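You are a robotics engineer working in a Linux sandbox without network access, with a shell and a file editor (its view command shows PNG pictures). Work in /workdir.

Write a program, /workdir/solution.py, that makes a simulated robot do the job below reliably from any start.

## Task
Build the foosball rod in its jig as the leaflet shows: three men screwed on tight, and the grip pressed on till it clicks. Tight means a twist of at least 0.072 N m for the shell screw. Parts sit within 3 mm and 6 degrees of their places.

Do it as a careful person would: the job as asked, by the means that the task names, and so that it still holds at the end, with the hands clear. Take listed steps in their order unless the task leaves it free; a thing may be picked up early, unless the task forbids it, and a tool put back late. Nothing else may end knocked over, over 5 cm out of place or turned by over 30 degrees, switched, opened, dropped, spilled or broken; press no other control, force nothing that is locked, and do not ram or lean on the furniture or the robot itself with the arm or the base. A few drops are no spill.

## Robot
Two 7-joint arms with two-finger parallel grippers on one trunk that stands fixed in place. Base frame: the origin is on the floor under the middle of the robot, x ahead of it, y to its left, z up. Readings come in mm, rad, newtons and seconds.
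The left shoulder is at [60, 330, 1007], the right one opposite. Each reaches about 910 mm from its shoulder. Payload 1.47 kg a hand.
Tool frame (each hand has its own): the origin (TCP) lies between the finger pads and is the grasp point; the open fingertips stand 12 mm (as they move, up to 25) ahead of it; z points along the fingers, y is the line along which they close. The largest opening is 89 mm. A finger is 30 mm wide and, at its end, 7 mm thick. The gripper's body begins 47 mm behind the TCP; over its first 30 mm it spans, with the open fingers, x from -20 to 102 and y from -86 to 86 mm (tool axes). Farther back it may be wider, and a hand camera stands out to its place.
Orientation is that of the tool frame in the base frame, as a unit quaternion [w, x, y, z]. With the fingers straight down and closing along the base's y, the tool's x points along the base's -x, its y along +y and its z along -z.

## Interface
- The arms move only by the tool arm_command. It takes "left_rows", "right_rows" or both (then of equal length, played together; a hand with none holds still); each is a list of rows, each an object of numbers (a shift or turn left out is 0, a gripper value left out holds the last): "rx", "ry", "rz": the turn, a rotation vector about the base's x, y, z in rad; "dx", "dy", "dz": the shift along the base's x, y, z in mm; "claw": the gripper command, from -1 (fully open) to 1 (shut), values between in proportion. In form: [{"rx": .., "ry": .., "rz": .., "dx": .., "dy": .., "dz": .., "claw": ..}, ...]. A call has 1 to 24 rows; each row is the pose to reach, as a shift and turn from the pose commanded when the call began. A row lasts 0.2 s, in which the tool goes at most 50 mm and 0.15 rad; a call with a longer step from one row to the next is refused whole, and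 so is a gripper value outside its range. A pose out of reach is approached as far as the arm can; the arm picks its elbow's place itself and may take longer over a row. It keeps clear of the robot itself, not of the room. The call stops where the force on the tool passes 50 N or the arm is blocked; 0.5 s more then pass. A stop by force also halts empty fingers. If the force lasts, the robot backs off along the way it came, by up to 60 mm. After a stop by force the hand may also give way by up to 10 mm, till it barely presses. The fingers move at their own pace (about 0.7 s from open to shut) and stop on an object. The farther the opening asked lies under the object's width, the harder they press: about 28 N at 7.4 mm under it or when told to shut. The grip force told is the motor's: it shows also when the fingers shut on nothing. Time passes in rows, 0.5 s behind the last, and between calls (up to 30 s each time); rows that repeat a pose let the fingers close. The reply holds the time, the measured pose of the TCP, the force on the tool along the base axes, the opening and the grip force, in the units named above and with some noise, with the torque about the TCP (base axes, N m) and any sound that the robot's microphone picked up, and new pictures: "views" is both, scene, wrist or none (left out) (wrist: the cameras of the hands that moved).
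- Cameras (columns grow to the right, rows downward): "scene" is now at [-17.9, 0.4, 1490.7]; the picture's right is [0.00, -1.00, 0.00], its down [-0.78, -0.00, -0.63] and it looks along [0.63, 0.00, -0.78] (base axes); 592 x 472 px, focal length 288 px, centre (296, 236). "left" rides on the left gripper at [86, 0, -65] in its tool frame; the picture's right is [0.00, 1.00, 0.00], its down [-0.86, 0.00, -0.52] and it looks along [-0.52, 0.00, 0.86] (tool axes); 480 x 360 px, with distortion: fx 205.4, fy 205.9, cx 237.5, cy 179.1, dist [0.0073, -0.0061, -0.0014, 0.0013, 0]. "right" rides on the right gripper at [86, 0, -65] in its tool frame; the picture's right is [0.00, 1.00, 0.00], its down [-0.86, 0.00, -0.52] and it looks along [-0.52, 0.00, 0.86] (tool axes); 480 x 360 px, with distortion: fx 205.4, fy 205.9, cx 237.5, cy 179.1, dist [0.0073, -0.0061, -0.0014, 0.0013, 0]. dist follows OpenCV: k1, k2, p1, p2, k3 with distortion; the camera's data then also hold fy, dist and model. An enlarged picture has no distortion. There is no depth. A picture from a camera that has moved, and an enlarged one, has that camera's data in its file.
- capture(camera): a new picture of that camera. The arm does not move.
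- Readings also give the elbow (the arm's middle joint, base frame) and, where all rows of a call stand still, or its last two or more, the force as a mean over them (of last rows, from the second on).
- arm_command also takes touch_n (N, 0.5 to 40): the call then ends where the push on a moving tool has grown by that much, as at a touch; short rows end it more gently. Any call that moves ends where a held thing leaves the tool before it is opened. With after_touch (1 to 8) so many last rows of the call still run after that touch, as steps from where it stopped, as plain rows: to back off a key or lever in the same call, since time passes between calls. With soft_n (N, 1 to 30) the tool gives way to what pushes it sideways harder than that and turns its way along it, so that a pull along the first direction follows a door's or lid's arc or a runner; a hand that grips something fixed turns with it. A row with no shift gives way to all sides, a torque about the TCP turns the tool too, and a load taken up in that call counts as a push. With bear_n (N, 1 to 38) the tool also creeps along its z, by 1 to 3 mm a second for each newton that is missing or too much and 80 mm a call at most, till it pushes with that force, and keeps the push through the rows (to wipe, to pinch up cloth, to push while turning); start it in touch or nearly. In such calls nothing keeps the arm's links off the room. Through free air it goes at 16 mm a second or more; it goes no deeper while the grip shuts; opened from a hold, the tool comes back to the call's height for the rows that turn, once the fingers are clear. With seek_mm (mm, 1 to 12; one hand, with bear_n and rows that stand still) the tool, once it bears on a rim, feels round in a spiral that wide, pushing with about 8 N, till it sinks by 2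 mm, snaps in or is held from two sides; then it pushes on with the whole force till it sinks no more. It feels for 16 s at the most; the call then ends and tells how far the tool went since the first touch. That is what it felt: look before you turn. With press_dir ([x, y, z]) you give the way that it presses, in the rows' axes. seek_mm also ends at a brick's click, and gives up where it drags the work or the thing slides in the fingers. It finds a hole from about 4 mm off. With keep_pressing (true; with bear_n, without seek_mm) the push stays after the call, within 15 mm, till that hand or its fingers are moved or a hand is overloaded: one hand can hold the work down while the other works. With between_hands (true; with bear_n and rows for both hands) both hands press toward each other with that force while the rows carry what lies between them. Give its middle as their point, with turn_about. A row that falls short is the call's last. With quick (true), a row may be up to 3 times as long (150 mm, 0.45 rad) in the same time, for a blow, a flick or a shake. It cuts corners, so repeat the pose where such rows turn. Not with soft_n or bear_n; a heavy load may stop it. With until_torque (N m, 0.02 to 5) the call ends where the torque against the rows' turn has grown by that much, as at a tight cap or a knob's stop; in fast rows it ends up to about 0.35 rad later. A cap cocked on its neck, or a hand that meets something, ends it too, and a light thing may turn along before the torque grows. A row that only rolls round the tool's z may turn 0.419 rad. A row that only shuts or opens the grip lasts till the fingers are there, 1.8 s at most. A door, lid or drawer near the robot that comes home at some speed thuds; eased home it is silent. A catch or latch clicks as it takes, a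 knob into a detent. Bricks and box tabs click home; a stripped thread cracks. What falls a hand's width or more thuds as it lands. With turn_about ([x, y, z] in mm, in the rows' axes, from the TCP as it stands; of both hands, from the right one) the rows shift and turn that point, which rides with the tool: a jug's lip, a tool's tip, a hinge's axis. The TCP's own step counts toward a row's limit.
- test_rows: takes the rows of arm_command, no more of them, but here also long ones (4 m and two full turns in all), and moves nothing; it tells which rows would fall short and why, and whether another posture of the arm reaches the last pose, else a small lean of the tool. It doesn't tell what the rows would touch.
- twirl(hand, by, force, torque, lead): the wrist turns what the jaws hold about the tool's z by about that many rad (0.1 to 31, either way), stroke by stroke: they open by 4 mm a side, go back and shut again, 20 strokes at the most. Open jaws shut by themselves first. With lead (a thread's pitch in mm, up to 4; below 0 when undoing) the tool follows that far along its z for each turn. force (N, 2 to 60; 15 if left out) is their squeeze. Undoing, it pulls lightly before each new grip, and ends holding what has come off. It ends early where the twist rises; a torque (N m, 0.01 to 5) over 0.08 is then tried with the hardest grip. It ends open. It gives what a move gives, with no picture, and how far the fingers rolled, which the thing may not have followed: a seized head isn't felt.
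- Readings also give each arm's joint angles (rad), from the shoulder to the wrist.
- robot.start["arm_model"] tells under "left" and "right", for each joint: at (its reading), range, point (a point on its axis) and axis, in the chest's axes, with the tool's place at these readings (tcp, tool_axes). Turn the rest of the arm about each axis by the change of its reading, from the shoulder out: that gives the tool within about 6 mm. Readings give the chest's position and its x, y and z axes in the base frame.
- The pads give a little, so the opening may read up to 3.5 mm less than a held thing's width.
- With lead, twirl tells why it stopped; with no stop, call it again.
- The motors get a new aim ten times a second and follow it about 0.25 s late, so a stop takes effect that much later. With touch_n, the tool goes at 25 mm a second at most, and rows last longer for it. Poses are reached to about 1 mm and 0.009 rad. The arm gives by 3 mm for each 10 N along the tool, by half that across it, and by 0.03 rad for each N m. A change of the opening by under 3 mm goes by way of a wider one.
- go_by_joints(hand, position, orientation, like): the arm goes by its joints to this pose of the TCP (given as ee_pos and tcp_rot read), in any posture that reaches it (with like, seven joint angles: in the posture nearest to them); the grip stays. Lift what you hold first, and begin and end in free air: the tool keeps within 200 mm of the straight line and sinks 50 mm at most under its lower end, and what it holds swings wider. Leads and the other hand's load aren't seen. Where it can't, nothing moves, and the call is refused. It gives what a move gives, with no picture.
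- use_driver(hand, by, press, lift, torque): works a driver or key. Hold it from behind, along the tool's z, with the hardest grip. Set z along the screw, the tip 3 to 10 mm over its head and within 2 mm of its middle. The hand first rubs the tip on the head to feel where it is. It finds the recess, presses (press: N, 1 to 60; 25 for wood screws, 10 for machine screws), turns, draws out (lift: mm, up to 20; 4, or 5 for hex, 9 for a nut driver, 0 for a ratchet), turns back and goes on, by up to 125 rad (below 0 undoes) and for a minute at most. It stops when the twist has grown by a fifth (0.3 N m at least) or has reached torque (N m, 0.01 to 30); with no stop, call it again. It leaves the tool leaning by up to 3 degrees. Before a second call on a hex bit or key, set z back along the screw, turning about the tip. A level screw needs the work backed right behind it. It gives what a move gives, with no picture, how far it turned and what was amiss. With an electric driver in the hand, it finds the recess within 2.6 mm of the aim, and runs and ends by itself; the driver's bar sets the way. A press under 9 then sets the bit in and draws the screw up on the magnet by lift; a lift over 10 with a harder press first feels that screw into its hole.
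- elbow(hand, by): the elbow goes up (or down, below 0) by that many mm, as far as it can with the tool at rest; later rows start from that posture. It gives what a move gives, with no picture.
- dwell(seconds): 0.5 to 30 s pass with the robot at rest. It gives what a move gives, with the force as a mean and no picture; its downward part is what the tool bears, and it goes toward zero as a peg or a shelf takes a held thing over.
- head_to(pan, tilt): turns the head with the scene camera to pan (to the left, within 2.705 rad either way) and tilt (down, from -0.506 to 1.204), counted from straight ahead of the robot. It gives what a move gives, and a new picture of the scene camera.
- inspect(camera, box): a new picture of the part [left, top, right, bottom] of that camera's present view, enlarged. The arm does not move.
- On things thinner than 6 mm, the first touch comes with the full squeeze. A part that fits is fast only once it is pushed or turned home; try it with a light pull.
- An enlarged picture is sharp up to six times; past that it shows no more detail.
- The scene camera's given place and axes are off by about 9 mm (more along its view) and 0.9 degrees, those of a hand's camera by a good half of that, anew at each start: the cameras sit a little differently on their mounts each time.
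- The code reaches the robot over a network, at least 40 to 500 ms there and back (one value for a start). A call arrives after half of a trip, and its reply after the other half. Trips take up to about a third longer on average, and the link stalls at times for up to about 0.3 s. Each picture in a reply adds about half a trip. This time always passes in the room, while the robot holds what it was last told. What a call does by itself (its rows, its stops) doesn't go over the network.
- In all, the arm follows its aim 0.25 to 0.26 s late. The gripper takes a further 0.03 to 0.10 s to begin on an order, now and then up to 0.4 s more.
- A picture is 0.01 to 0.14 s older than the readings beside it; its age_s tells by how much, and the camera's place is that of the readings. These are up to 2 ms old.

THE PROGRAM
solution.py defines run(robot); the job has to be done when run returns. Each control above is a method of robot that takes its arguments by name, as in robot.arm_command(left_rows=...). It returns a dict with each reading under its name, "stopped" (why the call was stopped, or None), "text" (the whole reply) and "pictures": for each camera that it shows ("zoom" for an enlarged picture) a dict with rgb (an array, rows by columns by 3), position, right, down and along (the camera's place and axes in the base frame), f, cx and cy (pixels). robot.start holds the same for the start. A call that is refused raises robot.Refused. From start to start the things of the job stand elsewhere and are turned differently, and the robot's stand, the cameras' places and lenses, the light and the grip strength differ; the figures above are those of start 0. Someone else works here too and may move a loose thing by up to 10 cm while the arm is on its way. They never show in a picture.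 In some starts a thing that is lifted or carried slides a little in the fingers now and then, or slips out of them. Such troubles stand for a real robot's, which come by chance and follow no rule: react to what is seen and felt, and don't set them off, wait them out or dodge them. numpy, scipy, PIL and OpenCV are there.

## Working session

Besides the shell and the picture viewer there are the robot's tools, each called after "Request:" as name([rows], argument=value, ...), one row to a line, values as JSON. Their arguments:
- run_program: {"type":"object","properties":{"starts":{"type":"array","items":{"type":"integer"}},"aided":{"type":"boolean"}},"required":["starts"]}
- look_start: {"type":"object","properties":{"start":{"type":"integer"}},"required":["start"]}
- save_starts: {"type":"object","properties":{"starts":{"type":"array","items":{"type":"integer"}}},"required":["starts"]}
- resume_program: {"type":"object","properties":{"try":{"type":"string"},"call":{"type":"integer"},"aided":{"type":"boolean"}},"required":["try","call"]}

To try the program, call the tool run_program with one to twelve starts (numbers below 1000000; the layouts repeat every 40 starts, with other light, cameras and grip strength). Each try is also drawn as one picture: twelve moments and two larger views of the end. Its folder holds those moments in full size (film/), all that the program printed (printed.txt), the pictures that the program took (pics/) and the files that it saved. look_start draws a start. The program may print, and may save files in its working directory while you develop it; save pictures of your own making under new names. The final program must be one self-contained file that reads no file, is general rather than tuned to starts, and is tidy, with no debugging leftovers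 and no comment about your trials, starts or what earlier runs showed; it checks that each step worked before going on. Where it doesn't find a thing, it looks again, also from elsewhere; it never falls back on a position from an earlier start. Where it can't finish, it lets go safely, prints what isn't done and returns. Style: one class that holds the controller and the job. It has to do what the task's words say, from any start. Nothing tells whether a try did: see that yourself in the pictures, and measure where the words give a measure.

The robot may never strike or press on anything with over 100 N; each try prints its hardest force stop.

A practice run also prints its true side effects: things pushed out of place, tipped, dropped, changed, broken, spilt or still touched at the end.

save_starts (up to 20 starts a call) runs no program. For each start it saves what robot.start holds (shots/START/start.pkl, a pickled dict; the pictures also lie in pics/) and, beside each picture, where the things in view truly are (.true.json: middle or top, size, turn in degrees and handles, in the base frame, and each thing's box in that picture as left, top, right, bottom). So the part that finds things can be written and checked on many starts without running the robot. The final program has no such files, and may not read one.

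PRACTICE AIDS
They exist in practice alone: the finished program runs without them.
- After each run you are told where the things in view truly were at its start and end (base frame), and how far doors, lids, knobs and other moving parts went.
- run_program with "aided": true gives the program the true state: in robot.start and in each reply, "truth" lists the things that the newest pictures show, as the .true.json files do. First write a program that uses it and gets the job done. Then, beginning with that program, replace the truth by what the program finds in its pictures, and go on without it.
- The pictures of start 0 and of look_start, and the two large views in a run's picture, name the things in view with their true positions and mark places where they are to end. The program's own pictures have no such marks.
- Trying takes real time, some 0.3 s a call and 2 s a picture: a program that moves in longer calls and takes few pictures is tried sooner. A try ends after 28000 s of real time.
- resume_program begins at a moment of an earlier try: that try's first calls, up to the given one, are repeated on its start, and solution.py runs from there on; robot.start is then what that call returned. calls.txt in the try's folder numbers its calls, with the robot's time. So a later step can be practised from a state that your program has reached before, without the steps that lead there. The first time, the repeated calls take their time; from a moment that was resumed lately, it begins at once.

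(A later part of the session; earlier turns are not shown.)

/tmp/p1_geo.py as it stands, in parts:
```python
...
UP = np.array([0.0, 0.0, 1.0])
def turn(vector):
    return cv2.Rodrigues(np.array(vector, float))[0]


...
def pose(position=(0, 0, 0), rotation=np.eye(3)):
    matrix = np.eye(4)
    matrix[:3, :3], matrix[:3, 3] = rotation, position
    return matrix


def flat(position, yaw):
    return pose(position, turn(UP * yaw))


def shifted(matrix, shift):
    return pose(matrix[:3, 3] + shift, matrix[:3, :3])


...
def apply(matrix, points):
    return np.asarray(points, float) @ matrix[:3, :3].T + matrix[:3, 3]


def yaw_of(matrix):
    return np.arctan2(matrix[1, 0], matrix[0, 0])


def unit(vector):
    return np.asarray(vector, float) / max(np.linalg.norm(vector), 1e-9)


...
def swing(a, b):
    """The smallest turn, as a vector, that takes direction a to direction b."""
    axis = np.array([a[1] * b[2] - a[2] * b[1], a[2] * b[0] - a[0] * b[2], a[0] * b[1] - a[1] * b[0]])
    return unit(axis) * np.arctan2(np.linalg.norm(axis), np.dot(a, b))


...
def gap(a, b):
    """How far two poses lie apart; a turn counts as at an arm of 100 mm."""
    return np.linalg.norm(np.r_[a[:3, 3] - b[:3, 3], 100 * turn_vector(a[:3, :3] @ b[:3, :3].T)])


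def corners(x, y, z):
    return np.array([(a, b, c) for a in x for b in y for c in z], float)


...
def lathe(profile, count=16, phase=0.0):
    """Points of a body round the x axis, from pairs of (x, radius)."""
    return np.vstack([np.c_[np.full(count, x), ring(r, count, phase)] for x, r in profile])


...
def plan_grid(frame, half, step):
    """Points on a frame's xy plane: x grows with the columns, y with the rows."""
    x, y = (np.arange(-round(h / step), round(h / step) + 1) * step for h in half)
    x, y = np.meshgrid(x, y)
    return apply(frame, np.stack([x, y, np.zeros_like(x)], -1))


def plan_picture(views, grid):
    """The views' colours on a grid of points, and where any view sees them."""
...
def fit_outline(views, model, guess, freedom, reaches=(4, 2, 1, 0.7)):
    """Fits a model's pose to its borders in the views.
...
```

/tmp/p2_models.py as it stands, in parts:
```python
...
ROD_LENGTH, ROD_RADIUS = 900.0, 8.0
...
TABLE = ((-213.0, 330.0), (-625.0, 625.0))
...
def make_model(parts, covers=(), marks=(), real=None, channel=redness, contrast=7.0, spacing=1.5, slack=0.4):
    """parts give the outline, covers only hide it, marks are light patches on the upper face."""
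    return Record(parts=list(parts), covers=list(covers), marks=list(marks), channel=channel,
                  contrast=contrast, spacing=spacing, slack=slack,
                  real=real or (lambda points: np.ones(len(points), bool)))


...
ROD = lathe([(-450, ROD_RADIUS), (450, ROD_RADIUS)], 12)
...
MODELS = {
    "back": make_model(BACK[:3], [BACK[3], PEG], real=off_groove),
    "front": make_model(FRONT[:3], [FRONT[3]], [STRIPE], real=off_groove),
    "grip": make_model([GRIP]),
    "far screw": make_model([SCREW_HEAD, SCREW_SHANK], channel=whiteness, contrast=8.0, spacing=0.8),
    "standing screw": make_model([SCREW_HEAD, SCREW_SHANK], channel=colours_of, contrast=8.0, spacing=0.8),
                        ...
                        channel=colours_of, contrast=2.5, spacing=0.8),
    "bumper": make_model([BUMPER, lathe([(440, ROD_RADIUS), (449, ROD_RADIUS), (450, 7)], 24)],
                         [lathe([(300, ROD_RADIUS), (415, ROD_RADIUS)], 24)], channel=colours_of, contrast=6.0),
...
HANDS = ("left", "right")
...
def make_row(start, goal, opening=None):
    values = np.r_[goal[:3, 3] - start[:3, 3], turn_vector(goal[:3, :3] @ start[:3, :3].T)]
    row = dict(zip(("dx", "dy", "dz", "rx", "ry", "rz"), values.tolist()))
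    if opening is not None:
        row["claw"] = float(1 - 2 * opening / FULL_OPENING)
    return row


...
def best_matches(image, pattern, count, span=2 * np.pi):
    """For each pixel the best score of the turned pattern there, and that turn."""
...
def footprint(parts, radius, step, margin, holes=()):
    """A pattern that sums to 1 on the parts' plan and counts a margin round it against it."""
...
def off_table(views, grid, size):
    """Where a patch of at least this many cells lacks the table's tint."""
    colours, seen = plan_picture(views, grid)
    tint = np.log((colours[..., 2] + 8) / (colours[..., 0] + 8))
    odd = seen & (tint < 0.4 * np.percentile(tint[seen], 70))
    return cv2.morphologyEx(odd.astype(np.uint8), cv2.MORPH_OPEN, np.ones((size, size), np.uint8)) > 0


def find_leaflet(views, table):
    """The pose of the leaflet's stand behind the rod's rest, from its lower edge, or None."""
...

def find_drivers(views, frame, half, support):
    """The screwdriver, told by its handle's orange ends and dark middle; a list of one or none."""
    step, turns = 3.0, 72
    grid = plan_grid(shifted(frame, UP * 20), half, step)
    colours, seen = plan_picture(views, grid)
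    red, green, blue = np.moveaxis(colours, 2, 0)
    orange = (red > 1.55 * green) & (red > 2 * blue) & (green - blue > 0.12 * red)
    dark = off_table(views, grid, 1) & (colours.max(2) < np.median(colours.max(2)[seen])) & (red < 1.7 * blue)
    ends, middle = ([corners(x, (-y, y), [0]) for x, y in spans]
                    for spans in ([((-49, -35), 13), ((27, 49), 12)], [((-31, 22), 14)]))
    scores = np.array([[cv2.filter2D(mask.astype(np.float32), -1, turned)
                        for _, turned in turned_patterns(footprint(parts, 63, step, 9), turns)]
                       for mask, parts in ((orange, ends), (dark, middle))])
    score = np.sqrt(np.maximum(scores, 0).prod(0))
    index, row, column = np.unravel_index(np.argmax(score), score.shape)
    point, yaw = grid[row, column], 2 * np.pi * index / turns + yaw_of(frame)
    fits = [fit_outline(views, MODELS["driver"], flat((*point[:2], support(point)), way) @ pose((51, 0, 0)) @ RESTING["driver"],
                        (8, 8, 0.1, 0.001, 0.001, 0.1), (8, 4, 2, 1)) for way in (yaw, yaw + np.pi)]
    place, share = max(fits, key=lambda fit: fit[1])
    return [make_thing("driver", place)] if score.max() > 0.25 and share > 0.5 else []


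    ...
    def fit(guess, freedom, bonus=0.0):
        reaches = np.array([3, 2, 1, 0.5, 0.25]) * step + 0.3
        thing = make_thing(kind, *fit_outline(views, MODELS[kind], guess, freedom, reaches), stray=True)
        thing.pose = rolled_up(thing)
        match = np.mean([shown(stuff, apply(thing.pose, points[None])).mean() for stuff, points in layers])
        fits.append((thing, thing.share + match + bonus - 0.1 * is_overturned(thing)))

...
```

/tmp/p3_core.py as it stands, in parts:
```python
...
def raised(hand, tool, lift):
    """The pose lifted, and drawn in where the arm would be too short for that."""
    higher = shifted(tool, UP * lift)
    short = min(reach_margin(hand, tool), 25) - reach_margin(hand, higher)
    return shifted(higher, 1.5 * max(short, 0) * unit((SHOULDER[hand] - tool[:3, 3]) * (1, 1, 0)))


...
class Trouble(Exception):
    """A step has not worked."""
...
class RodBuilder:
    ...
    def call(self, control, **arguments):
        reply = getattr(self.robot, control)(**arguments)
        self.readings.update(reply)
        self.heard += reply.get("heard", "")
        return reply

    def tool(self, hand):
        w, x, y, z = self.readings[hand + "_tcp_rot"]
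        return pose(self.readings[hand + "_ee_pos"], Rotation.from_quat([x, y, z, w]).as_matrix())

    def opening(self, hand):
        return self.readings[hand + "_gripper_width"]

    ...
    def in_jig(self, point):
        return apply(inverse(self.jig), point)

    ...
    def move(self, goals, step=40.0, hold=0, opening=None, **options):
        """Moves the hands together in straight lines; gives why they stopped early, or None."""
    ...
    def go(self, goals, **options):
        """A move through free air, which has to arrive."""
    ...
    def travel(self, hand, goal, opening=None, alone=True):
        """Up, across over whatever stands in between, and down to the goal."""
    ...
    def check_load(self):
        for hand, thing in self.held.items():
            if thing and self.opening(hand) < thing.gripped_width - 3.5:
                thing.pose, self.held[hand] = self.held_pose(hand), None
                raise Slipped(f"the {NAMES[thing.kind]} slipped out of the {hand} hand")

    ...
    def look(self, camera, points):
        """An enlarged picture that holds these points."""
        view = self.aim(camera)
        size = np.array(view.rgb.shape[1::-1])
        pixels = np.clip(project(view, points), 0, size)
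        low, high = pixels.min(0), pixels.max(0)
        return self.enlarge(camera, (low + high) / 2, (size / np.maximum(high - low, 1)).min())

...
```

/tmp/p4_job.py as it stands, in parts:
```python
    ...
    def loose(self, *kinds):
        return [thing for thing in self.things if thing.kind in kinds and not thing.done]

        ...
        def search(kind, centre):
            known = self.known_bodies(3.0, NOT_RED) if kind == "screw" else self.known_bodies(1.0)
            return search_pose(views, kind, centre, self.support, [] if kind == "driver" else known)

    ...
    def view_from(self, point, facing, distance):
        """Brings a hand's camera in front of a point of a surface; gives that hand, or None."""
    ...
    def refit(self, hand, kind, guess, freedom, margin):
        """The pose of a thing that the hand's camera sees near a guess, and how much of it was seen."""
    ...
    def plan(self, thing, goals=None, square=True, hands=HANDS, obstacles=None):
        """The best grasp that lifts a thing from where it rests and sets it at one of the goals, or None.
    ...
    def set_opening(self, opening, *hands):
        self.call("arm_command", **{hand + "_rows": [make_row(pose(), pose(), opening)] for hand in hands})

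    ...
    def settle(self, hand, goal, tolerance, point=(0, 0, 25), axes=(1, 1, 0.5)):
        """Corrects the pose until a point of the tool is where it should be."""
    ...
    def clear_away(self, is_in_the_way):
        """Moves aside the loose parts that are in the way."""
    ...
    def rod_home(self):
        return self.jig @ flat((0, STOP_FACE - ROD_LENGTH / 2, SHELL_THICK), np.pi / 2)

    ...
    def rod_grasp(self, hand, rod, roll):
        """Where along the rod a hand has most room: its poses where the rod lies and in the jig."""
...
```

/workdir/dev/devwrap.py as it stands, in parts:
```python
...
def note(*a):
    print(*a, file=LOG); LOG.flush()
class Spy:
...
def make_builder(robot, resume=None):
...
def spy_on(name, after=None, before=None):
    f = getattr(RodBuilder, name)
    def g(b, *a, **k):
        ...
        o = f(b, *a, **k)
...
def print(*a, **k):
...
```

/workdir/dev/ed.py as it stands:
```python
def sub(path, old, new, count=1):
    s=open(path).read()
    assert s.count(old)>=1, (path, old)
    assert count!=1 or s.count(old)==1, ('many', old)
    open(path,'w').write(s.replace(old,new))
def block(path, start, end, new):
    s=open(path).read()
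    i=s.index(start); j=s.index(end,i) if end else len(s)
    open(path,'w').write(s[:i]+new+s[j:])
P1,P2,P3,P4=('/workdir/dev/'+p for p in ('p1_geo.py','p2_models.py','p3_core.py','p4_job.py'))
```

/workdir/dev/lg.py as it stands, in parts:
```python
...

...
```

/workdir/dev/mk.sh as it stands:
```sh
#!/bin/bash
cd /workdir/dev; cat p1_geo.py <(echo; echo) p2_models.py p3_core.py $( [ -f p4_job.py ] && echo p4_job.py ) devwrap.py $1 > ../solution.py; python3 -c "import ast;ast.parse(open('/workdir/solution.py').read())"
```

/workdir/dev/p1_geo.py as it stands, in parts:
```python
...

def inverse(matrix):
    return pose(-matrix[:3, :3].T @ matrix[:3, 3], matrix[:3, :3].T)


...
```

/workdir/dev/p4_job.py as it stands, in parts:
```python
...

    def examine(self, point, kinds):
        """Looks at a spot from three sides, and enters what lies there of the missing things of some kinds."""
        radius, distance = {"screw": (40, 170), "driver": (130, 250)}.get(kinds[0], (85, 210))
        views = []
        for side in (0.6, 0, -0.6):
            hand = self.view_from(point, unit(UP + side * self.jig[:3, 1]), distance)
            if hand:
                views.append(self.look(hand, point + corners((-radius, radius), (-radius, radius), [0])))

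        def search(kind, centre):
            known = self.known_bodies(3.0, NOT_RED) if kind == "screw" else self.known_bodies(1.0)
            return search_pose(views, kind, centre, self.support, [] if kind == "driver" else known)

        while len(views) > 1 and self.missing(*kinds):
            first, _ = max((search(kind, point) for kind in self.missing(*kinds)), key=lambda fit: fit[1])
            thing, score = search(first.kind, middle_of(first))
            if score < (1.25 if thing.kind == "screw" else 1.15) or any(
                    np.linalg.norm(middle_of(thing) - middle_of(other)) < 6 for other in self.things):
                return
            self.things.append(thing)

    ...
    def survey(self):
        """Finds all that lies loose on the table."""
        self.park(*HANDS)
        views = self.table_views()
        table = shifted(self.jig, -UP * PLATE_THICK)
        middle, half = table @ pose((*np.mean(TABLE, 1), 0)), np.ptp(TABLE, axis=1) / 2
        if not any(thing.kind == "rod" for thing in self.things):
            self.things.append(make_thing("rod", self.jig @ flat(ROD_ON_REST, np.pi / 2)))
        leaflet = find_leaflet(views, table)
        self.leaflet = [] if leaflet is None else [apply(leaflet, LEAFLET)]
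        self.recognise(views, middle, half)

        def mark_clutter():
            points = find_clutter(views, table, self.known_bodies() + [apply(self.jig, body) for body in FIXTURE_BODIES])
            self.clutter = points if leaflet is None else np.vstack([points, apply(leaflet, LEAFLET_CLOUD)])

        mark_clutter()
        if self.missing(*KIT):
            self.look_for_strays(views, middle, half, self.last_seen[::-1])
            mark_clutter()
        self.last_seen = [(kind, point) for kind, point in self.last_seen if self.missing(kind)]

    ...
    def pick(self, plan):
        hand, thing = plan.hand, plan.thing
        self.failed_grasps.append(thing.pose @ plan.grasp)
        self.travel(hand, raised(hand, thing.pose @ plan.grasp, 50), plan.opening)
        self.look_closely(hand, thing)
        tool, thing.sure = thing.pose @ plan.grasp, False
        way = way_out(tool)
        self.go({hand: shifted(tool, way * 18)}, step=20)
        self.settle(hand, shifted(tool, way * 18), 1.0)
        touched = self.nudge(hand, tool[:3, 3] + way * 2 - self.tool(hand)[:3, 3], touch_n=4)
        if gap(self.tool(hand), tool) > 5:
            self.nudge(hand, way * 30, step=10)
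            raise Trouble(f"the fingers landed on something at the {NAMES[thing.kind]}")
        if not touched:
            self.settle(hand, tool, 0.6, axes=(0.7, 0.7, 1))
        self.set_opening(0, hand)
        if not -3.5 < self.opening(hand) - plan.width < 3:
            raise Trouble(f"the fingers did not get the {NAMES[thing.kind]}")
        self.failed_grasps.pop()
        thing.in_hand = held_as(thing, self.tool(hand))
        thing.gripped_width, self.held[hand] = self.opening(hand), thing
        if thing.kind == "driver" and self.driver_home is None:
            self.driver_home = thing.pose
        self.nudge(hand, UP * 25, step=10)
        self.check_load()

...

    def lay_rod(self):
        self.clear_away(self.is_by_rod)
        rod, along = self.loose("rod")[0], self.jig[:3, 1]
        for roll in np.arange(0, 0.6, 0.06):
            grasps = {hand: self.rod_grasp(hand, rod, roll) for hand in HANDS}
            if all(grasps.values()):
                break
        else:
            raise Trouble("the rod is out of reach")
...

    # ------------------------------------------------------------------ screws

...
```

View /workdir/dev/m.png

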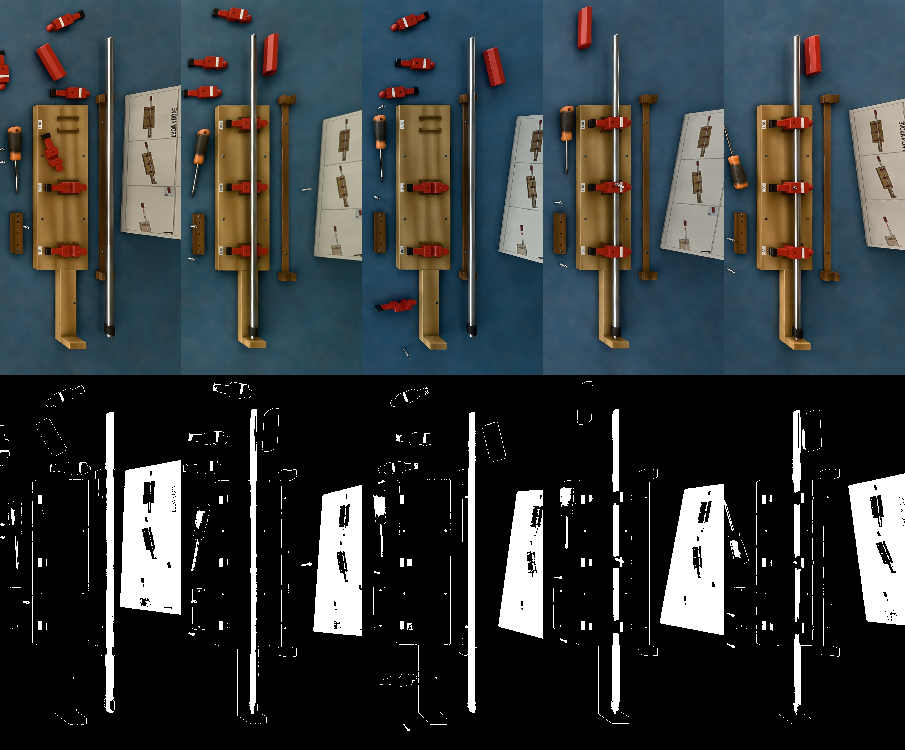

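```bash
cd /workdir/dev; cat > e17.py <<'E'
from ed import *
sub(P4, '''        if not -3.5 < self.opening(hand) - plan.width < 3:''', '''        if not -3.5 < self.opening(hand) - plan.width < 3.9:''')
sub(P4, '''        thing.gripped_width, self.held[hand] = self.opening(hand), thing''',
        '''        thing.gripped_width, self.held[hand] = min(self.opening(hand), plan.width + 2), thing''')
sub(P2, '''    "bumper": make_model(''', '''    "rod end": make_model([lathe([(-450, 7), (-449, ROD_RADIUS), (-400, ROD_RADIUS)], 24)],
                          [lathe([(-400, ROD_RADIUS), (-300, ROD_RADIUS)], 24)], channel=colours_of, contrast=6.0),
    "bumper": make_model(''')
sub(P2, '''def find_drivers(views''', '''def find_rod(views, jig):
    """A rough pose of the rod, which is the one long streak of steel on the table; or None."""
    step, lengthwise = 3.0, flat((0, 0, 0), np.pi / 2)
    grid = plan_grid(jig @ pose((np.mean(TABLE[0]), 0, 6)), np.ptp(TABLE, axis=1) / 2, step)
    colours, _ = plan_picture(views, grid)
    steel = off_table(views, grid, 1) & (colours[..., 2] > 0.65 * colours[..., 0])
    score, angles = best_matches(steel.astype(np.float32), footprint([apply(lengthwise, ROD)], 470, step, 9), 121, 0.8)
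    best = np.unravel_index(np.argmax(score), score.shape)
    return flat(grid[best], yaw_of(jig) + angles[best]) @ lengthwise if score[best] > 0.4 else None


def find_drivers(views''')
block(P4, '''    def examine(self, point, kinds):''', '''        def search(kind, centre):''', '''    def views_of(self, point, radius, distance, across):
        """Pictures of a spot from above and from both sides along a level direction."""
        views = []
        for side in (0.6, 0, -0.6):
            hand = self.view_from(point, unit(UP + side * across), distance)
            if hand:
                views.append(self.look(hand, point + corners((-radius, radius), (-radius, radius), [0])))
        return views

    def locate_rod(self, rod, views):
        """Finds the rod where it has come to lie, and measures both its ends from close by."""
        guess, ends = find_rod(views, self.jig), []
        if guess is None:
            raise Trouble("the rod is not to be seen")
        rod.pose = guess
        for model, end in (("rod end", (-430, 0, 0)), ("bumper", (430, 0, 0))):
            close = self.views_of(apply(guess, end), 60, 200, guess[:3, 1])
            sight = unit((guess[:3, 3] - views[0].position) @ np.outer(guess[:3, 1], guess[:3, 1])
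                         + (guess[2, 3] - views[0].position[2]) * UP)
            fits = [fit_outline(close, MODELS[model], shifted(guess, depth * sight + along * guess[:3, 0]),
                                (6, 6, 6, 0.001, 0.001, 0.001), (6, 3, 1.5, 1))
                    for depth, along in product(range(-28, 29, 7), (-12, 0, 12))]
            place, share = max(fits, key=lambda fit: fit[1])
            if share < 0.5:
                raise Trouble("an end of the rod is not to be seen")
            ends.append(apply(place, end))
        rotation = turn(swing(guess[:3, 0], ends[1] - ends[0])) @ guess[:3, :3]
        rod.pose, rod.sure = pose(ends[1] - rotation @ end, rotation), True

    def examine(self, point, kinds):
        """Enters what lies at a spot of the missing things of some kinds."""
        radius, distance = {"screw": (40, 170), "driver": (130, 250)}.get(kinds[0], (85, 210))
        views = self.views_of(point, radius, distance, self.jig[:3, 1])

''')
sub(P4, '''        leaflet = find_leaflet(views, table)
''', '''        for rod in self.loose("rod"):
            if not rod.sure:
                self.locate_rod(rod, views)
        leaflet = find_leaflet(views, table)
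''')
block(P4, '''    def lay_rod(self):''', '''    # ------------------------------------------------------------------ screws''', '''    def check_rod(self, place, margin):
        """Whether the left hand's camera sees the rod's bumper where it is with the rod at a place."""
        seen = self.refit("left", "bumper", place, (8, 2, 1, 0.001, 0.001, 0.001), margin)
        return seen.share > 0.5 and gap(seen.pose, place) < 4.5

    def take_rod(self, rod):
        """Grips the rod with both hands; gives their poses for the rod in the jig."""
        for roll in np.arange(0, 0.6, 0.06):
            grasps = {hand: self.rod_grasp(hand, rod, roll) for hand in HANDS}
            if all(grasps.values()):
                break
        else:
            raise Trouble("the rod is out of reach")
        starts, ends = ({hand: grasps[hand][i] for hand in HANDS} for i in (0, 1))
        for hand in HANDS:
            self.travel(hand, raised(hand, starts[hand], 50), 36, alone=False)
        rod.sure = False
        if not self.check_rod(rod.pose, 16):
            raise Trouble("the rod is not where it was")
        self.go(all_shifted(starts, UP * 20), step=15, hold=1)
        for hand in HANDS:
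            self.settle(hand, shifted(starts[hand], UP * 20), 1.0)
        self.move(starts, step=5, touch_n=5)
        if any(gap(self.tool(hand), starts[hand]) > 5 for hand in HANDS):
            raise Trouble("the fingers landed on something at the rod")
        for hand in HANDS:
            self.settle(hand, starts[hand], 0.7)
        self.set_opening(0, *HANDS)
        if any(abs(self.opening(hand) - 2 * ROD_RADIUS) > 3 for hand in HANDS):
            raise Trouble("the fingers did not get the rod")
        for hand in HANDS:
            self.held[hand] = Record(kind="rod", in_hand=inverse(self.tool(hand)) @ rod.pose,
                                     gripped_width=self.opening(hand))
        return ends

    def carry_rod(self, ends):
        """Brings the rod over the grooves, with its bumper at the stop."""
        along, tools = self.jig[:3, 1], {hand: self.tool(hand) for hand in HANDS}
        self.go({hand: shifted(tool, UP * (28 + (ends[hand] - tool)[2, 3])) for hand, tool in tools.items()}, step=10)
        self.go(all_shifted(ends, UP * 28 - along * 8), step=15)
        self.go(all_shifted(ends, UP * 10 - along * 8), step=8, hold=1)
        stopped = self.move(all_shifted(ends, UP * 10 + along * 20), step=1.5, touch_n=4)
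        self.check_load()
        if not stopped:
            raise Trouble("the rod does not meet the stop")
        beyond = {hand: along @ (self.tool(hand) - ends[hand])[:3, 3] - 0.4 for hand in HANDS}
        for hand in HANDS:
            self.settle(hand, shifted(ends[hand], along * beyond[hand] + UP * 8), 0.6)
        self.check_load()

    def release_rod(self):
        """Lowers the rod until it rests, and takes the hands off it."""
        holding = [hand for hand in HANDS if self.held[hand] and self.opening(hand) > ROD_RADIUS]
        self.held = dict.fromkeys(HANDS)
        if holding:
            rows = [make_row(pose(), pose(-UP * depth)) for depth in np.r_[1:11] * 1.2]
            for _ in range(5):
                if self.call("arm_command", **{hand + "_rows": rows for hand in holding}, touch_n=5)["stopped"]:
                    break
        self.set_opening(26, *HANDS)
        self.go({hand: shifted(self.tool(hand), UP * 50) for hand in HANDS}, step=15)

    def lay_rod(self):
        self.clear_away(self.is_by_rod)
        rod = self.loose("rod")[0]
        ends = self.take_rod(rod)
        try:
            self.carry_rod(ends)
        finally:
            self.release_rod()
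        if not self.check_rod(self.rod_home(), 8):
            raise Trouble("the rod does not lie in the grooves against the stop")
        rod.pose, rod.done = self.rod_home(), True

''')
sub(P1, '''def inverse(matrix):''', '''def all_shifted(poses, shift):
    return {name: shifted(matrix, shift) for name, matrix in poses.items()}


def inverse(matrix):''')
E
python3 e17.py; python3 lg.py 043_start62 196 234 | cut -c1-200; grep -h "FIT bumper" ../runs/043*/log.txt | cut -c1-120
```

```text
##### /workdir/runs/043_start62/log.txt
[196] FIT back 0.96 moved [0.09 0. -0.47] [6 -15 0] in jig [0.1 -190. 11.9]
[196] CHECKPOINT 196 == the rod (real 283 s)
[196] PICK grip right 0.7 at [-27. -338. -2.] to [-170. -480. -2.]
#197 t344 rx2 [543.8,-318.4,861.9] F[-0.1,-0.6,0.2] T[-0.01,0.0,0.01] w40.2 g0.0
#198 t347 joints rx0 [513.7,-453.8,863.0] F[0.1,-0.1,0.8] T[-0.01,0.0,0.01] w40.2 g0.1
#199 t348 rx3 [513.9,-454.4,818.1] F[0.2,0.5,-0.2] T[0.0,0.0,0.01] w45.3 g0.1
[200] FIT grip 0.90 moved [0.52 0.96 0.05] [1 3 -2] in jig [-25.5 -338.7 -2.4]
#201 t350 rx2 [514.0,-453.4,786.6] F[-0.1,0.4,0.5] T[0.01,0.04,-0.01] w45.3 g0.1
#202 t352 {'touch_n': 4} rx4 [515.8,-454.3,768.7] F[0.4,-0.3,-0.5] T[0.01,0.01,-0.01] w45.3 g0.1
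#203 t353 rx2 [514.6,-454.3,768.8] F[0.6,-0.1,-0.2] T[-0.01,0.01,0.02] w45.3 g0.1
#204 t355 rx2 [514.7,-454.2,768.0] F[-0.3,0.2,0.1] T[-0.02,-0.03,0.0] w45.3 g0.1
#205 t356 rx1 [514.7,-454.2,768.1] F[0.4,0.1,0.5] T[0.0,-0.02,0.04] w31.3 g27.5
#206 t358 rx3 [514.0,-454.2,792.4] F[0.3,0.2,-0.6] T[-0.01,0.01,0.0] w31.3 g28.4
#207 t359 rx1 [514.5,-453.7,812.9] F[-0.6,0.6,-0.4] T[0.01,-0.03,0.0] w31.3 g27.6
#208 t364 rx22 [388.4,-603.8,814.7] F[0.5,0.2,-1.4] T[-0.02,0.0,-0.02] w31.3 g28.1 q[-0.3,0.13,-0.38,2.39,0.07,0.64,0.44]
#209 t366 rx4 [371.6,-624.3,814.3] F[-0.2,-0.7,0.3] T[0.01,-0.03,0.02] w31.3 g27.6
#210 t367 rx4 [371.4,-624.4,779.4] F[-0.6,-0.2,-0.9] T[-0.02,-0.01,0.02] w31.3 g27.8
#211 t370 {'touch_n': 2.5} rx7 [371.0,-626.2,768.1] F[-0.6,-0.2,1.1] T[-0.03,0.02,0.01] w31.3 g28.1 q[-0.35,0.27,-0.4,2.39,0.21,0.51,0.66] STOP:row 6 (right hand): touch
#212 t371 rx1 [370.9,-625.4,768.0] F[0.1,0.6,-0.5] T[-0.01,-0.03,0.02] w39.9 g0.0
#213 t373 rx5 [370.3,-625.2,812.9] F[0.3,-0.3,0.6] T[-0.03,-0.02,0.03] w39.9 g0.1
#214 t375 joints lx0 [664.4,208.5,874.3] F[-0.2,-0.5,-0.8] T[-0.03,0.0,0.02] w40.1 g0.0
#215 t377 lx3 [663.1,210.7,826.3] F[-0.4,-0.2,-0.6] T[-0.02,0.04,0.01] w36.0 g0.1
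#216 t378 rx2 [369.8,-625.5,859.6] F[-0.5,0.6,-0.9] T[-0.02,0.03,0.02] w39.2 g0.0
#217 t381 joints rx0 [661.6,-471.6,859.2] F[-0.3,-0.6,0.4] T[-0.01,-0.02,0.03] w39.2 g0.1
#218 t383 rx3 [663.5,-470.2,826.9] F[0.2,0.7,0.3] T[0.02,0.0,-0.01] w35.3 g0.1
[219] FIT bumper 0.72 moved [-0.17 0.18 -0.88] [0 1 0] in jig [120.8 -0.2 1.1]
#220 t386 lx4 [665.2,209.0,796.1] F[0.5,-0.1,0.4] T[0.0,-0.04,0.03] w36.0 g0.0 rx4 [662.0,-470.5,796.7] F[0.6,-0.2,-0.2] T[-0.03,0.05,-0.02] w35.3 g0.1
#221 t388 {'touch_n': 5} lx5 [664.3,208.8,776.9] F[-0.2,-0.1,-0.2] T[0.02,0.02,-0.02] w36.0 g0.2 rx5 [662.8,-471.2,776.3] F[0.8,-0.3,-0.2] T[0.0,0.05,0.0] w35.3 g0.0
#222 t389 lx1 [664.1,208.8,777.0] F[0.6,-0.4,0.2] T[0.06,0.01,0.02] w15.5 g27.9 rx1 [662.8,-471.3,776.4] F[0.0,-0.3,0.6] T[0.17,0.01,0.15] w15.4 g27.8
#223 t391 lx4 [664.2,209.9,812.9] F[0.5,0.5,-2.7] T[0.15,0.13,0.11] w15.5 g27.9 rx4 [663.7,-470.3,814.4] F[-0.5,-2.0,-2.2] T[0.01,-0.11,0.13] w15.4 g27.9
#224 t394 lx9 [544.1,203.0,816.3] F[-2.2,0.4,-2.8] T[0.21,0.01,-0.15] w15.5 g27.8 q[0.43,0.32,-0.18,2.11,0.08,0.72,1.76] rx9 [539.2,-477.0,815.2] F[1.3,-0.2,-1.8] T[-0.06,0.01,-0.21] w15.4 g28.2 q[-0.
#225 t395 lx4 [542.3,202.9,796.4] F[-0.3,2.2,-3.0] T[0.11,-0.01,0.03] w15.5 g27.9 rx4 [542.6,-477.6,796.0] F[0.4,-2.3,-2.9] T[-0.29,-0.03,-0.1] w15.4 g27.5
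#226 t398 {'touch_n': 4} lx20 [543.1,209.3,796.9] F[0.3,-0.1,-3.0] T[-0.18,0.0,-0.11] w15.5 g28.2 q[0.41,0.35,-0.18,2.13,0.11,0.66,1.74] rx20 [543.4,-470.6,796.1] F[-0.2,-2.0,-2.9] T[0.12,-0.07,0.02] 
#227 t399 lx2 [543.1,209.0,795.7] F[0.2,0.1,-1.5] T[-0.28,-0.01,0.0] w15.5 g27.8
#228 t401 rx2 [542.3,-470.8,795.2] F[0.4,0.9,-2.7] T[-0.26,-0.04,-0.19] w15.4 g27.9
#229 t402 rx2 [542.3,-470.9,795.3] F[0.7,0.1,-2.0] T[-0.3,0.05,-0.22] w15.4 g27.6
#230 t403 rx2 [541.5,-470.9,795.5] F[0.9,-0.6,-1.6] T[0.31,-0.04,-0.05] w15.4 g28.0
#231 t406 {'touch_n': 5} lx8 [543.3,209.4,788.3] F[0.3,-0.1,-2.6] T[0.19,0.02,0.14] w15.5 g27.9 q[0.41,0.37,-0.17,2.13,0.11,0.65,1.74] rx8 [541.6,-470.6,789.6] F[-0.3,0.0,-1.8] T[-0.17,0.0,-0.21] w15.
#232 t407 lx1 [543.5,209.2,788.5] F[0.1,-0.1,0.1] T[-0.02,0.02,0.0] w26.5 g0.0 rx1 [541.8,-470.7,789.8] F[-0.3,-0.1,0.9] T[0.0,0.03,0.01] w26.3 g0.2
#233 t409 lx4 [542.7,208.8,838.2] F[0.2,0.9,-0.3] T[-0.02,0.0,0.0] w26.5 g0.0 rx4 [540.8,-470.8,838.9] F[-0.3,0.4,0.3] T[0.01,0.02,-0.01] w26.3 g0.1
[234] FIT bumper 0.89 moved [-0.83 0.33 -0.97] [0 0 0] in jig [-0.3 0.6 11.4]
[234] CHECKPOINT 234 == the right front shell (real 337 s)
[234] PICK front right 0.1 at [-124. -343. -13.] to [0. -190. 12.]
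FIT bumper 0.79 moved [ 0.76  0.46 -0.73] [0 1 0] in jig [120.5   0.8   1.3]
FIT bumper 0.87 moved [-0.24 -0.54 -0.35] [ 0  0 -1] in jig [ 0.5  1.2 12. ]
FIT bumper 0.92 moved [ 0.48 -1.1  -1.09] [ 0  2 -1] in jig [122.1   0.5   0.9]
FIT bumper 0.90 moved [-0.13 -1.62 -1.02] [ 0  0 -1] in jig [ 1.6  1.3 11.4]
FIT bumper 0.92 moved [ 1.83  0.37 -1.13] [0 2 0] in jig [120.6   1.8   0.9]
FIT bumper 0.87 moved [-0.31 -0.15 -1.7 ] [ 0  0 -1] in jig [ 0.2  1.1 10.7]
FIT bumper 0.72 moved [-0.17  0.18 -0.88] [0 1 0] in jig [120.8  -0.2   1.1]
FIT bumper 0.89 moved [-0.83  0.33 -0.97] [0 0 0] in jig [-0.3  0.6 11.4]
FIT bumper 0.81 moved [ 0.55  0.1  -0.57] [0 1 0] in jig [120.9   0.6   1.4]
FIT bumper 0.86 moved [-0.6   0.16 -0.27] [ 0  0 -1] in jig [-0.2  0.8 12.1]
FIT bumper 0.75 moved [ 0.26  0.72 -0.33] [0 1 0] in jig [120.3   0.3   1.7]
FIT bumper 0.89 moved [-0.95  0.3   0.08] [ 0  0 -1] in jig [-0.3  0.5 12.5]
FIT bumper 0.80 moved [ 0.7   0.51 -0.57] [0 1 0] in jig [120.5   0.7   1.4]
FIT bumper 0.88 moved [-0.39 -0.64 -0.76] [ 0  0 -1] in jig [ 0.6  1.  11.6]
FIT bumper 0.67 moved [-0.71  0.51  0.12] [0 0 0] in jig [120.5  -0.7   2.1]
FIT bumper 0.82 moved [-0.61  0.7   0.2 ] [ 0  0 -1] in jig [-0.7  0.8 12.6]
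FIT bumper 0.87 moved [-0.09 -0.42 -0.67] [0 1 0] in jig [121.4  -0.1   1.3]
FIT bumper 0.87 moved [-1.52 -0.08 -0.12] [0 0 1] in jig [ 0.1 -0.1 12.3]
FIT bumper 0.76 moved [-0.15 -0.22 -0.23] [0 0 0] in jig [121.2  -0.2   1.8]
FIT bumper 0.90 moved [-1.95 -0.6   0.13] [0 0 0] in jig [ 0.6 -0.5 12.5]
FIT bumper 0.93 moved [ 0.17  0.23 -0.53] [0 1 0] in jig [120.8   0.2   1.5]
FIT bumper 0.87 moved [-1.53  0.55 -0.14] [0 0 0] in jig [-0.6 -0.1 12.3]
```

```bash
cd /workdir/dev; cat > e18.py <<'E'
from ed import *
block(P4, '''            sight = unit((guess[:3, 3]''', '''            fits = [fit_outline(close''', '''            sight = unit(apply(guess, end) - views[0].position)
''')
E
python3 e18.py; cat > x21.py <<'E'

class RodDrop(Spy):
    due = None; seen = []
    def __getattr__(s, name):
        g = Spy.__getattr__(s, name)
        def h(**k):
            if s.due and name == 'arm_command' and len(k) == 2 and 'left_rows' in k and 'right_rows' in k:
                hands, left = s.due; n = len(k['left_rows'])
                if left < n:
                    i = int(left)
                    for hand in HANDS:
                        rows = k[hand + '_rows']; del rows[i + 2:]
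                        rows += [dict(rows[-1]) for _ in range(i + 4 - len(rows))]
                        if hand in hands:
                            for j, r in enumerate(rows):
                                if j >= i: r['claw'] = 1 - 2 * 22 / 89 if j < i + 3 else 1.0
                    s.due = None
                    note('DROP rod', hands, 'row', i)
                    g(**k); k = {hand + '_rows': [{'claw': 1.0}] for hand in hands}
                else: s.due = (hands, left - n)
            o = g(**k)
            if name == 'inspect' and 'truth' in o: s.seen += [t for t in o['truth'] if t['name'].endswith('rod')]
            return o
        return h
ATTEMPTS = 4
def run(robot):
    b = make_builder(robot)
    s = b.robot = RodDrop(robot, 0); s.count = 0
    rng = np.random.default_rng(int(abs(b.readings['left_ee_pos'][0]) * 10 + abs(b.cameras['scene']['position'][0]) * 100))
    def after(b, o, rod):
        if not s.count: s.due = ([('left',), ('right',), HANDS][rng.integers(3)], rng.uniform(3, 14))
        s.count += 1
    spy_on('take_rod', after)
    def located(b, o, rod, views):
        t = s.seen[-1] if s.seen else None
        note('ROD', b.in_jig(apply(rod.pose, [(-450, 0, 0), (450, 0, 0)])).round(1).tolist(), 'mid', b.in_jig(rod.pose[:3, 3]), 'true', t and (b.in_jig(t['centre']), t['yaw'], t['tilt']), 'yaw', np.degrees(yaw_of(rod.pose)).round(2))
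    spy_on('locate_rod', located)
    def keep(b, o, point, radius, *a): pickle.dump((o, point, b.jig, b.loose('rod')), open(f'ends_{b.robot.n:04d}.pkl', 'wb'))
    spy_on('views_of', keep)
    steps = list(b.steps())[:6]
    b.steps = lambda: steps
    try: b.run()
    except Exception: print(traceback.format_exc())
E
./mk.sh x21.py
```

```text
(no output)
```

Request:
run_program(starts=[80,81,82,83,84,85,86,61], aided=true)

```text
start 80: the program ran to its end; ended at 565 s after 357 calls; force stops 0; side effects: none; picture: runs/045_start80/film.png
truly, at the start (base frame, mm): foosball man back shell middle [520.0, 106.0, 749.0], turned 156.0 degrees; foosball man front shell middle [576.0, -665.0, 746.0], turned -164.0 degrees; foosball man back shell middle [594.0, 386.0, 749.0], turned -67.0 degrees; foosball man front shell middle [548.0, -428.0, 746.0], turned -106.0 degrees; foosball man back shell middle [581.0, 294.0, 749.0], turned -87.0 degrees; foosball man front shell middle [786.0, -638.0, 746.0], turned 83.0 degrees; spare foosball rod middle [814.0, -130.0, 760.0], turned 180.0 degrees; shell screw middle [569.0, 248.0, 753.0], turned -50.0 degrees; shell screw middle [519.0, -72.0, 753.0], turned 107.0 degrees; shell screw middle [771.0, 18.0, 753.0], turned -69.0 degrees; rod grip middle [649.0, -482.0, 756.0], turned -26.0 degrees; cross screwdriver middle [547.0, -252.0, 755.0], turned 92.0 degrees
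truly, at the end (base frame, mm): foosball man back shell middle [676.0, -320.0, 767.0], turned -90.0 degrees; foosball man front shell middle [576.0, -665.0, 746.0], turned -164.0 degrees; foosball man back shell middle [676.0, -130.0, 767.0], turned -90.0 degrees; foosball man front shell middle [676.0, -319.0, 777.0], turned -90.0 degrees; foosball man back shell middle [676.0, 60.0, 767.0], turned -90.0 degrees; foosball man front shell middle [786.0, -638.0, 746.0], turned 83.0 degrees; spare foosball rod middle [693.0, -130.0, 771.0], turned -180.0 degrees; shell screw middle [569.0, 248.0, 753.0], turned -50.0 degrees; shell screw middle [519.0, -72.0, 753.0], turned 107.0 degrees; shell screw middle [791.0, 19.0, 745.0], turned -81.0 degrees; rod grip middle [633.0, -609.0, 756.0], turned -21.0 degrees
the rod: the rod slipped out of the left hand
the rod: the fingers landed on something at the rod
The rod is built.

start 81: the program ran to its end; ended at 522 s after 337 calls; force stops 0; side effects: none; picture: runs/045_start81/film.png
truly, at the start (base frame, mm): foosball man back shell middle [586.0, 170.0, 749.0], turned -87.0 degrees; foosball man front shell middle [650.0, -542.0, 746.0], turned -155.0 degrees; foosball man back shell middle [577.0, 257.0, 749.0], turned -89.0 degrees; foosball man front shell middle [554.0, -488.0, 746.0], turned -166.0 degrees; foosball man back shell middle [599.0, 389.0, 749.0], turned -100.0 degrees; foosball man front shell middle [712.0, -643.0, 746.0], turned -88.0 degrees; spare foosball rod middle [814.0, -130.0, 760.0], turned 180.0 degrees; shell screw middle [523.0, 46.0, 753.0], turned 38.0 degrees; shell screw middle [491.0, -288.0, 753.0], turned 4.0 degrees; shell screw middle [763.0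, 228.0, 753.0], turned 118.0 degrees; rod grip middle [745.0, -459.0, 756.0], turned -6.0 degrees; cross screwdriver middle [550.0, -284.0, 755.0], turned 83.0 degrees
truly, at the end (base frame, mm): foosball man back shell middle [676.0, -130.0, 767.0], turned -90.0 degrees; foosball man front shell middle [636.0, -39.0, 764.0], turned 0.0 degrees; foosball man back shell middle [676.0, 60.0, 767.0], turned -90.0 degrees; foosball man front shell middle [676.0, -320.0, 777.0], turned -90.0 degrees; foosball man back shell middle [676.0, -320.0, 767.0], turned -90.0 degrees; foosball man front shell middle [712.0, -643.0, 746.0], turned -88.0 degrees; spare foosball rod middle [693.0, -130.0, 771.0], turned 180.0 degrees; shell screw middle [523.0, 46.0, 753.0], turned 38.0 degrees; shell screw middle [491.0, -288.0, 753.0], turned 4.0 degrees; shell screw middle [763.0, 228.0, 753.0], turned 118.0 degrees; rod grip middle [600.0, -670.0, 756.0], turned 159.0 degrees
the rod: the rod slipped out of the left hand
The rod is built.

start 82: the program ran to its end; ended at 792 s after 487 calls; force stops 0; side effects: none; picture: runs/045_start82/film.png
truly, at the start (base frame, mm): foosball man back shell middle [520.0, 176.0, 749.0], turned -88.0 degrees; foosball man front shell middle [498.0, -425.0, 746.0], turned 111.0 degrees; foosball man back shell middle [525.0, 234.0, 749.0], turned -90.0 degrees; foosball man front shell middle [517.0, -523.0, 746.0], turned 95.0 degrees; foosball man back shell middle [520.0, 333.0, 749.0], turned 165.0 degrees; foosball man front shell middle [544.0, -645.0, 746.0], turned -108.0 degrees; spare foosball rod middle [764.0, -130.0, 760.0], turned 180.0 degrees; shell screw middle [452.0, -46.0, 753.0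], turned -68.0 degrees; shell screw middle [462.0, -14.0, 753.0], turned 54.0 degrees; shell screw middle [727.0, -141.0, 753.0], turned 113.0 degrees; rod grip middle [696.0, -493.0, 756.0], turned -6.0 degrees; cross screwdriver middle [482.0, -206.0, 755.0], turned 94.0 degrees
truly, at the end (base frame, mm): foosball man back shell middle [624.0, -128.0, 770.0], turned -80.0 degrees; foosball man front shell middle [498.0, -425.0, 746.0], turned 111.0 degrees; foosball man back shell middle [618.0, -318.0, 771.0], turned -99.0 degrees; foosball man front shell middle [517.0, -523.0, 746.0], turned 95.0 degrees; foosball man back shell middle [445.0, 101.0, 756.0], turned -32.0 degrees; foosball man front shell middle [544.0, -645.0, 746.0], turned -108.0 degrees; spare foosball rod middle [722.0, -137.0, 750.0], turned -179.0 degrees; shell screw middle [452.0, -46.0, 753.0], turned -68.0 degrees; shell screw middle [462.0, -14.0, 753.0], turned 54.0 degrees; shell screw middle [746.0, -141.0, 746.0], turned 97.0 degrees; rod grip middle [793.0, -522.0, 756.0], turned 164.0 degrees
the rod: the rod slipped out of the left hand
the rod: the fingers landed on something at the rod
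the rod: the fingers landed on something at the rod
the rod: the fingers landed on something at the rod
Not done: the rod; the right front shell

start 83: the program ran to its end; ended at 379 s after 249 calls; force stops 0; side effects: none; picture: runs/045_start83/film.png
truly, at the start (base frame, mm): foosball man back shell middle [426.0, 368.0, 749.0], turned -79.0 degrees; foosball man front shell middle [455.0, -221.0, 746.0], turned 84.0 degrees; foosball man back shell middle [439.0, 429.0, 749.0], turned -90.0 degrees; foosball man front shell middle [506.0, -308.0, 746.0], turned -86.0 degrees; foosball man back shell middle [431.0, 494.0, 749.0], turned -87.0 degrees; foosball man front shell middle [490.0, -439.0, 746.0], turned 70.0 degrees; spare foosball rod middle [664.0, 70.0, 760.0], turned -180.0 degrees; shell screw middle [471.0, 573.0, 753.0], turned 25.0 degrees; shell screw middle [396.0, -173.0, 753.0], turned -160.0 degrees; shell screw middle [382.0, 102.0, 753.0], turned -129.0 degrees; rod grip middle [736.0, -293.0, 756.0], turned -34.0 degrees; cross screwdriver middle [395.0, -46.0, 755.0], turned 86.0 degrees
truly, at the end (base frame, mm): foosball man back shell middle [526.0, 70.0, 767.0], turned -90.0 degrees; foosball man front shell middle [455.0, -221.0, 746.0], turned 84.0 degrees; foosball man back shell middle [526.0, -120.0, 767.0], turned -90.0 degrees; foosball man front shell middle [526.0, -120.0, 777.0], turned -90.0 degrees; foosball man back shell middle [525.0, 260.0, 767.0], turned -90.0 degrees; foosball man front shell middle [490.0, -439.0, 746.0], turned 70.0 degrees; spare foosball rod middle [543.0, 70.0, 771.0], turned -180.0 degrees; shell screw middle [471.0, 573.0, 753.0], turned 25.0 degrees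; shell screw middle [382.0, 102.0, 753.0], turned -129.0 degrees; rod grip middle [736.0, -293.0, 756.0], turned -34.0 degrees
the rod: the rod slipped out of the right hand
The rod is built.

start 84: the program ran to its end; ended at 356 s after 256 calls; force stops 0; side effects: none; picture: runs/045_start84/film.png
truly, at the start (base frame, mm): foosball man back shell middle [455.0, 278.0, 749.0], turned 29.0 degrees; foosball man front shell middle [489.0, -303.0, 746.0], turned 95.0 degrees; foosball man back shell middle [489.0, 384.0, 749.0], turned 94.0 degrees; foosball man front shell middle [467.0, -416.0, 746.0], turned -128.0 degrees; foosball man back shell middle [483.0, 510.0, 749.0], turned -120.0 degrees; foosball man front shell middle [591.0, -598.0, 746.0], turned 38.0 degrees; spare foosball rod middle [714.0, -30.0, 760.0], turned -180.0 degrees; shell screw middle [386.0, 358.0, 753.0], turned 153.0 degrees; shell screw middle [398.0, 109.0, 753.0], turned 54.0 degrees; shell screw middle [672.0, 205.0, 753.0], turned 4.0 degrees; rod grip middle [604.0, -357.0, 756.0], turned -16.0 degrees; cross screwdriver middle [436.0, -81.0, 755.0], turned 79.0 degrees; leaflet middle [898.0, -40.0, 873.0], turned -81.0 degrees
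truly, at the end (base frame, mm): foosball man back shell middle [576.0, -30.0, 767.0], turned -90.0 degrees; foosball man front shell middle [489.0, -303.0, 746.0], turned 95.0 degrees; foosball man back shell middle [576.0, -220.0, 767.0], turned -90.0 degrees; foosball man front shell middle [577.0, -219.0, 777.0], turned -90.0 degrees; foosball man back shell middle [576.0, 160.0, 767.0], turned -90.0 degrees; foosball man front shell middle [591.0, -598.0, 746.0], turned 38.0 degrees; spare foosball rod middle [593.0, -30.0, 771.0], turned -180.0 degrees; shell screw middle [386.0, 358.0, 753.0], turned 153.0 degrees; shell screw middle [398.0, 109.0, 753.0], turned 54.0 degrees; shell screw middle [672.0, 205.0, 753.0], turned 4.0 degrees; rod grip middle [662.0, -510.0, 756.0], turned -21.0 degrees
the rod: the rod slipped out of the left hand
The rod is built.

start 85: the program ran to its end; ended at 451 s after 343 calls; force stops 0; side effects: none; picture: runs/045_start85/film.png
truly, at the start (base frame, mm): foosball man back shell middle [479.0, 302.0, 749.0], turned -77.0 degrees; foosball man front shell middle [467.0, -282.0, 746.0], turned -96.0 degrees; foosball man back shell middle [462.0, 377.0, 749.0], turned -85.0 degrees; foosball man front shell middle [476.0, -361.0, 746.0], turned -106.0 degrees; foosball man back shell middle [448.0, 493.0, 749.0], turned -171.0 degrees; foosball man front shell middle [598.0, -516.0, 746.0], turned -168.0 degrees; spare foosball rod middle [714.0, 20.0, 760.0], turned 180.0 degrees; shell screw middle [680.0, 323.0, 753.0], turned -31.0 degrees; shell screw middle [760.0, 53.0, 753.0], turned -148.0 degrees; shell screw middle [390.0, 252.0, 753.0], turned 40.0 degrees; rod grip middle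 [604.0, -341.0, 756.0], turned -38.0 degrees; cross screwdriver middle [419.0, -63.0, 755.0], turned 86.0 degrees
truly, at the end (base frame, mm): foosball man back shell middle [576.0, -170.0, 767.0], turned -90.0 degrees; foosball man front shell middle [467.0, -282.0, 746.0], turned -96.0 degrees; foosball man back shell middle [576.0, 210.0, 767.0], turned -90.0 degrees; foosball man front shell middle [476.0, -361.0, 746.0], turned -106.0 degrees; foosball man back shell middle [576.0, 20.0, 767.0], turned -90.0 degrees; foosball man front shell middle [598.0, -516.0, 746.0], turned -168.0 degrees; spare foosball rod middle [661.0, 20.0, 750.0], turned 179.0 degrees; shell screw middle [680.0, 323.0, 753.0], turned -31.0 degrees; shell screw middle [390.0, 252.0, 753.0], turned 40.0 degrees; rod grip middle [497.0, -460.0, 756.0], turned -20.0 degrees
the right back shell: the back shell slipped out of the left hand
the rod: the rod slipped out of the right hand
the rod: the rod slipped out of the right hand
the rod: the rod slipped out of the right hand
the rod: the fingers did not get the rod
Not done: the rod; the right front shell

start 86: the program ran to its end; ended at 429 s after 291 calls; force stops 0; side effects: none; picture: runs/045_start86/film.png
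truly, at the start (base frame, mm): foosball man back shell middle [536.0, 265.0, 749.0], turned -78.0 degrees; foosball man front shell middle [581.0, -327.0, 746.0], turned -100.0 degrees; foosball man back shell middle [517.0, 341.0, 749.0], turned -79.0 degrees; foosball man front shell middle [521.0, -427.0, 746.0], turned -77.0 degrees; foosball man back shell middle [540.0, 484.0, 749.0], turned -67.0 degrees; foosball man front shell middle [621.0, -566.0, 746.0], turned 148.0 degrees; spare foosball rod middle [764.0, -30.0, 760.0], turned 180.0 degrees; shell screw middle [721.0, -27.0, 753.0], turned -52.0 degrees; shell screw middle [500.0, 207.0, 753.0], turned 56.0 degrees; shell screw middle [485.0, 15.0, 753.0], turned 60.0 degrees; rod grip middle [673.0, -430.0, 756.0], turned -42.0 degrees; cross screwdriver middle [512.0, -173.0, 755.0], turned 88.0 degrees
truly, at the end (base frame, mm): foosball man back shell middle [626.0, -220.0, 767.0], turned -90.0 degrees; foosball man front shell middle [626.0, -221.0, 777.0], turned -90.0 degrees; foosball man back shell middle [626.0, -30.0, 767.0], turned -90.0 degrees; foosball man front shell middle [521.0, -427.0, 746.0], turned -77.0 degrees; foosball man back shell middle [626.0, 160.0, 767.0], turned -90.0 degrees; foosball man front shell middle [621.0, -566.0, 746.0], turned 148.0 degrees; spare foosball rod middle [643.0, -30.0, 771.0], turned 180.0 degrees; shell screw middle [721.0, -27.0, 753.0], turned -52.0 degrees; shell screw middle [500.0, 207.0, 753.0], turned 56.0 degrees; shell screw middle [485.0, 15.0, 753.0], turned 60.0 degrees; rod grip middle [563.0, -510.0, 756.0], turned -20.0 degrees
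the rod: the rod slipped out of the right hand
The rod is built.

start 61: the program ran to its end; ended at 562 s after 344 calls; force stops 0; side effects: none; picture: runs/045_start61/film.png
truly, at the start (base frame, mm): foosball man back shell middle [492.0, 119.0, 749.0], turned -137.0 degrees; foosball man front shell middle [550.0, -436.0, 746.0], turned -97.0 degrees; foosball man back shell middle [536.0, 258.0, 749.0], turned -81.0 degrees; foosball man front shell middle [619.0, -529.0, 746.0], turned 117.0 degrees; foosball man back shell middle [549.0, 420.0, 749.0], turned 132.0 degrees; foosball man front shell middle [631.0, -652.0, 746.0], turned 16.0 degrees; spare foosball rod middle [764.0, -130.0, 760.0], turned 180.0 degrees; shell screw middle [457.0, -168.0, 753.0], turned 68.0 degrees; shell screw middle [458.0, -260.0, 753.0], turned 17.0 degrees; shell screw middle [453.0, 0.0, 753.0], turned -75.0 degrees; rod grip middle [816.0, -374.0, 756.0], turned -27.0 degrees; cross screwdriver middle [511.0, -217.0, 755.0], turned 89.0 degrees
truly, at the end (base frame, mm): foosball man back shell middle [626.0, -130.0, 767.0], turned -90.0 degrees; foosball man front shell middle [626.0, -320.0, 777.0], turned -90.0 degrees; foosball man back shell middle [626.0, 60.0, 767.0], turned -90.0 degrees; foosball man front shell middle [529.0, -521.0, 747.0], turned -90.0 degrees; foosball man back shell middle [626.0, -320.0, 767.0], turned -90.0 degrees; foosball man front shell middle [631.0, -652.0, 746.0], turned 16.0 degrees; spare foosball rod middle [643.0, -130.0, 771.0], turned -180.0 degrees; shell screw middle [457.0, -168.0, 753.0], turned 68.0 degrees; shell screw middle [458.0, -260.0, 753.0], turned 17.0 degrees; shell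 screw middle [453.0, 0.0, 753.0], turned -75.0 degrees; rod grip middle [816.0, -374.0, 756.0], turned -27.0 degrees
the rod: the rod slipped out of the right hand
the rod: the fingers landed on something at the rod
The rod is built.
```

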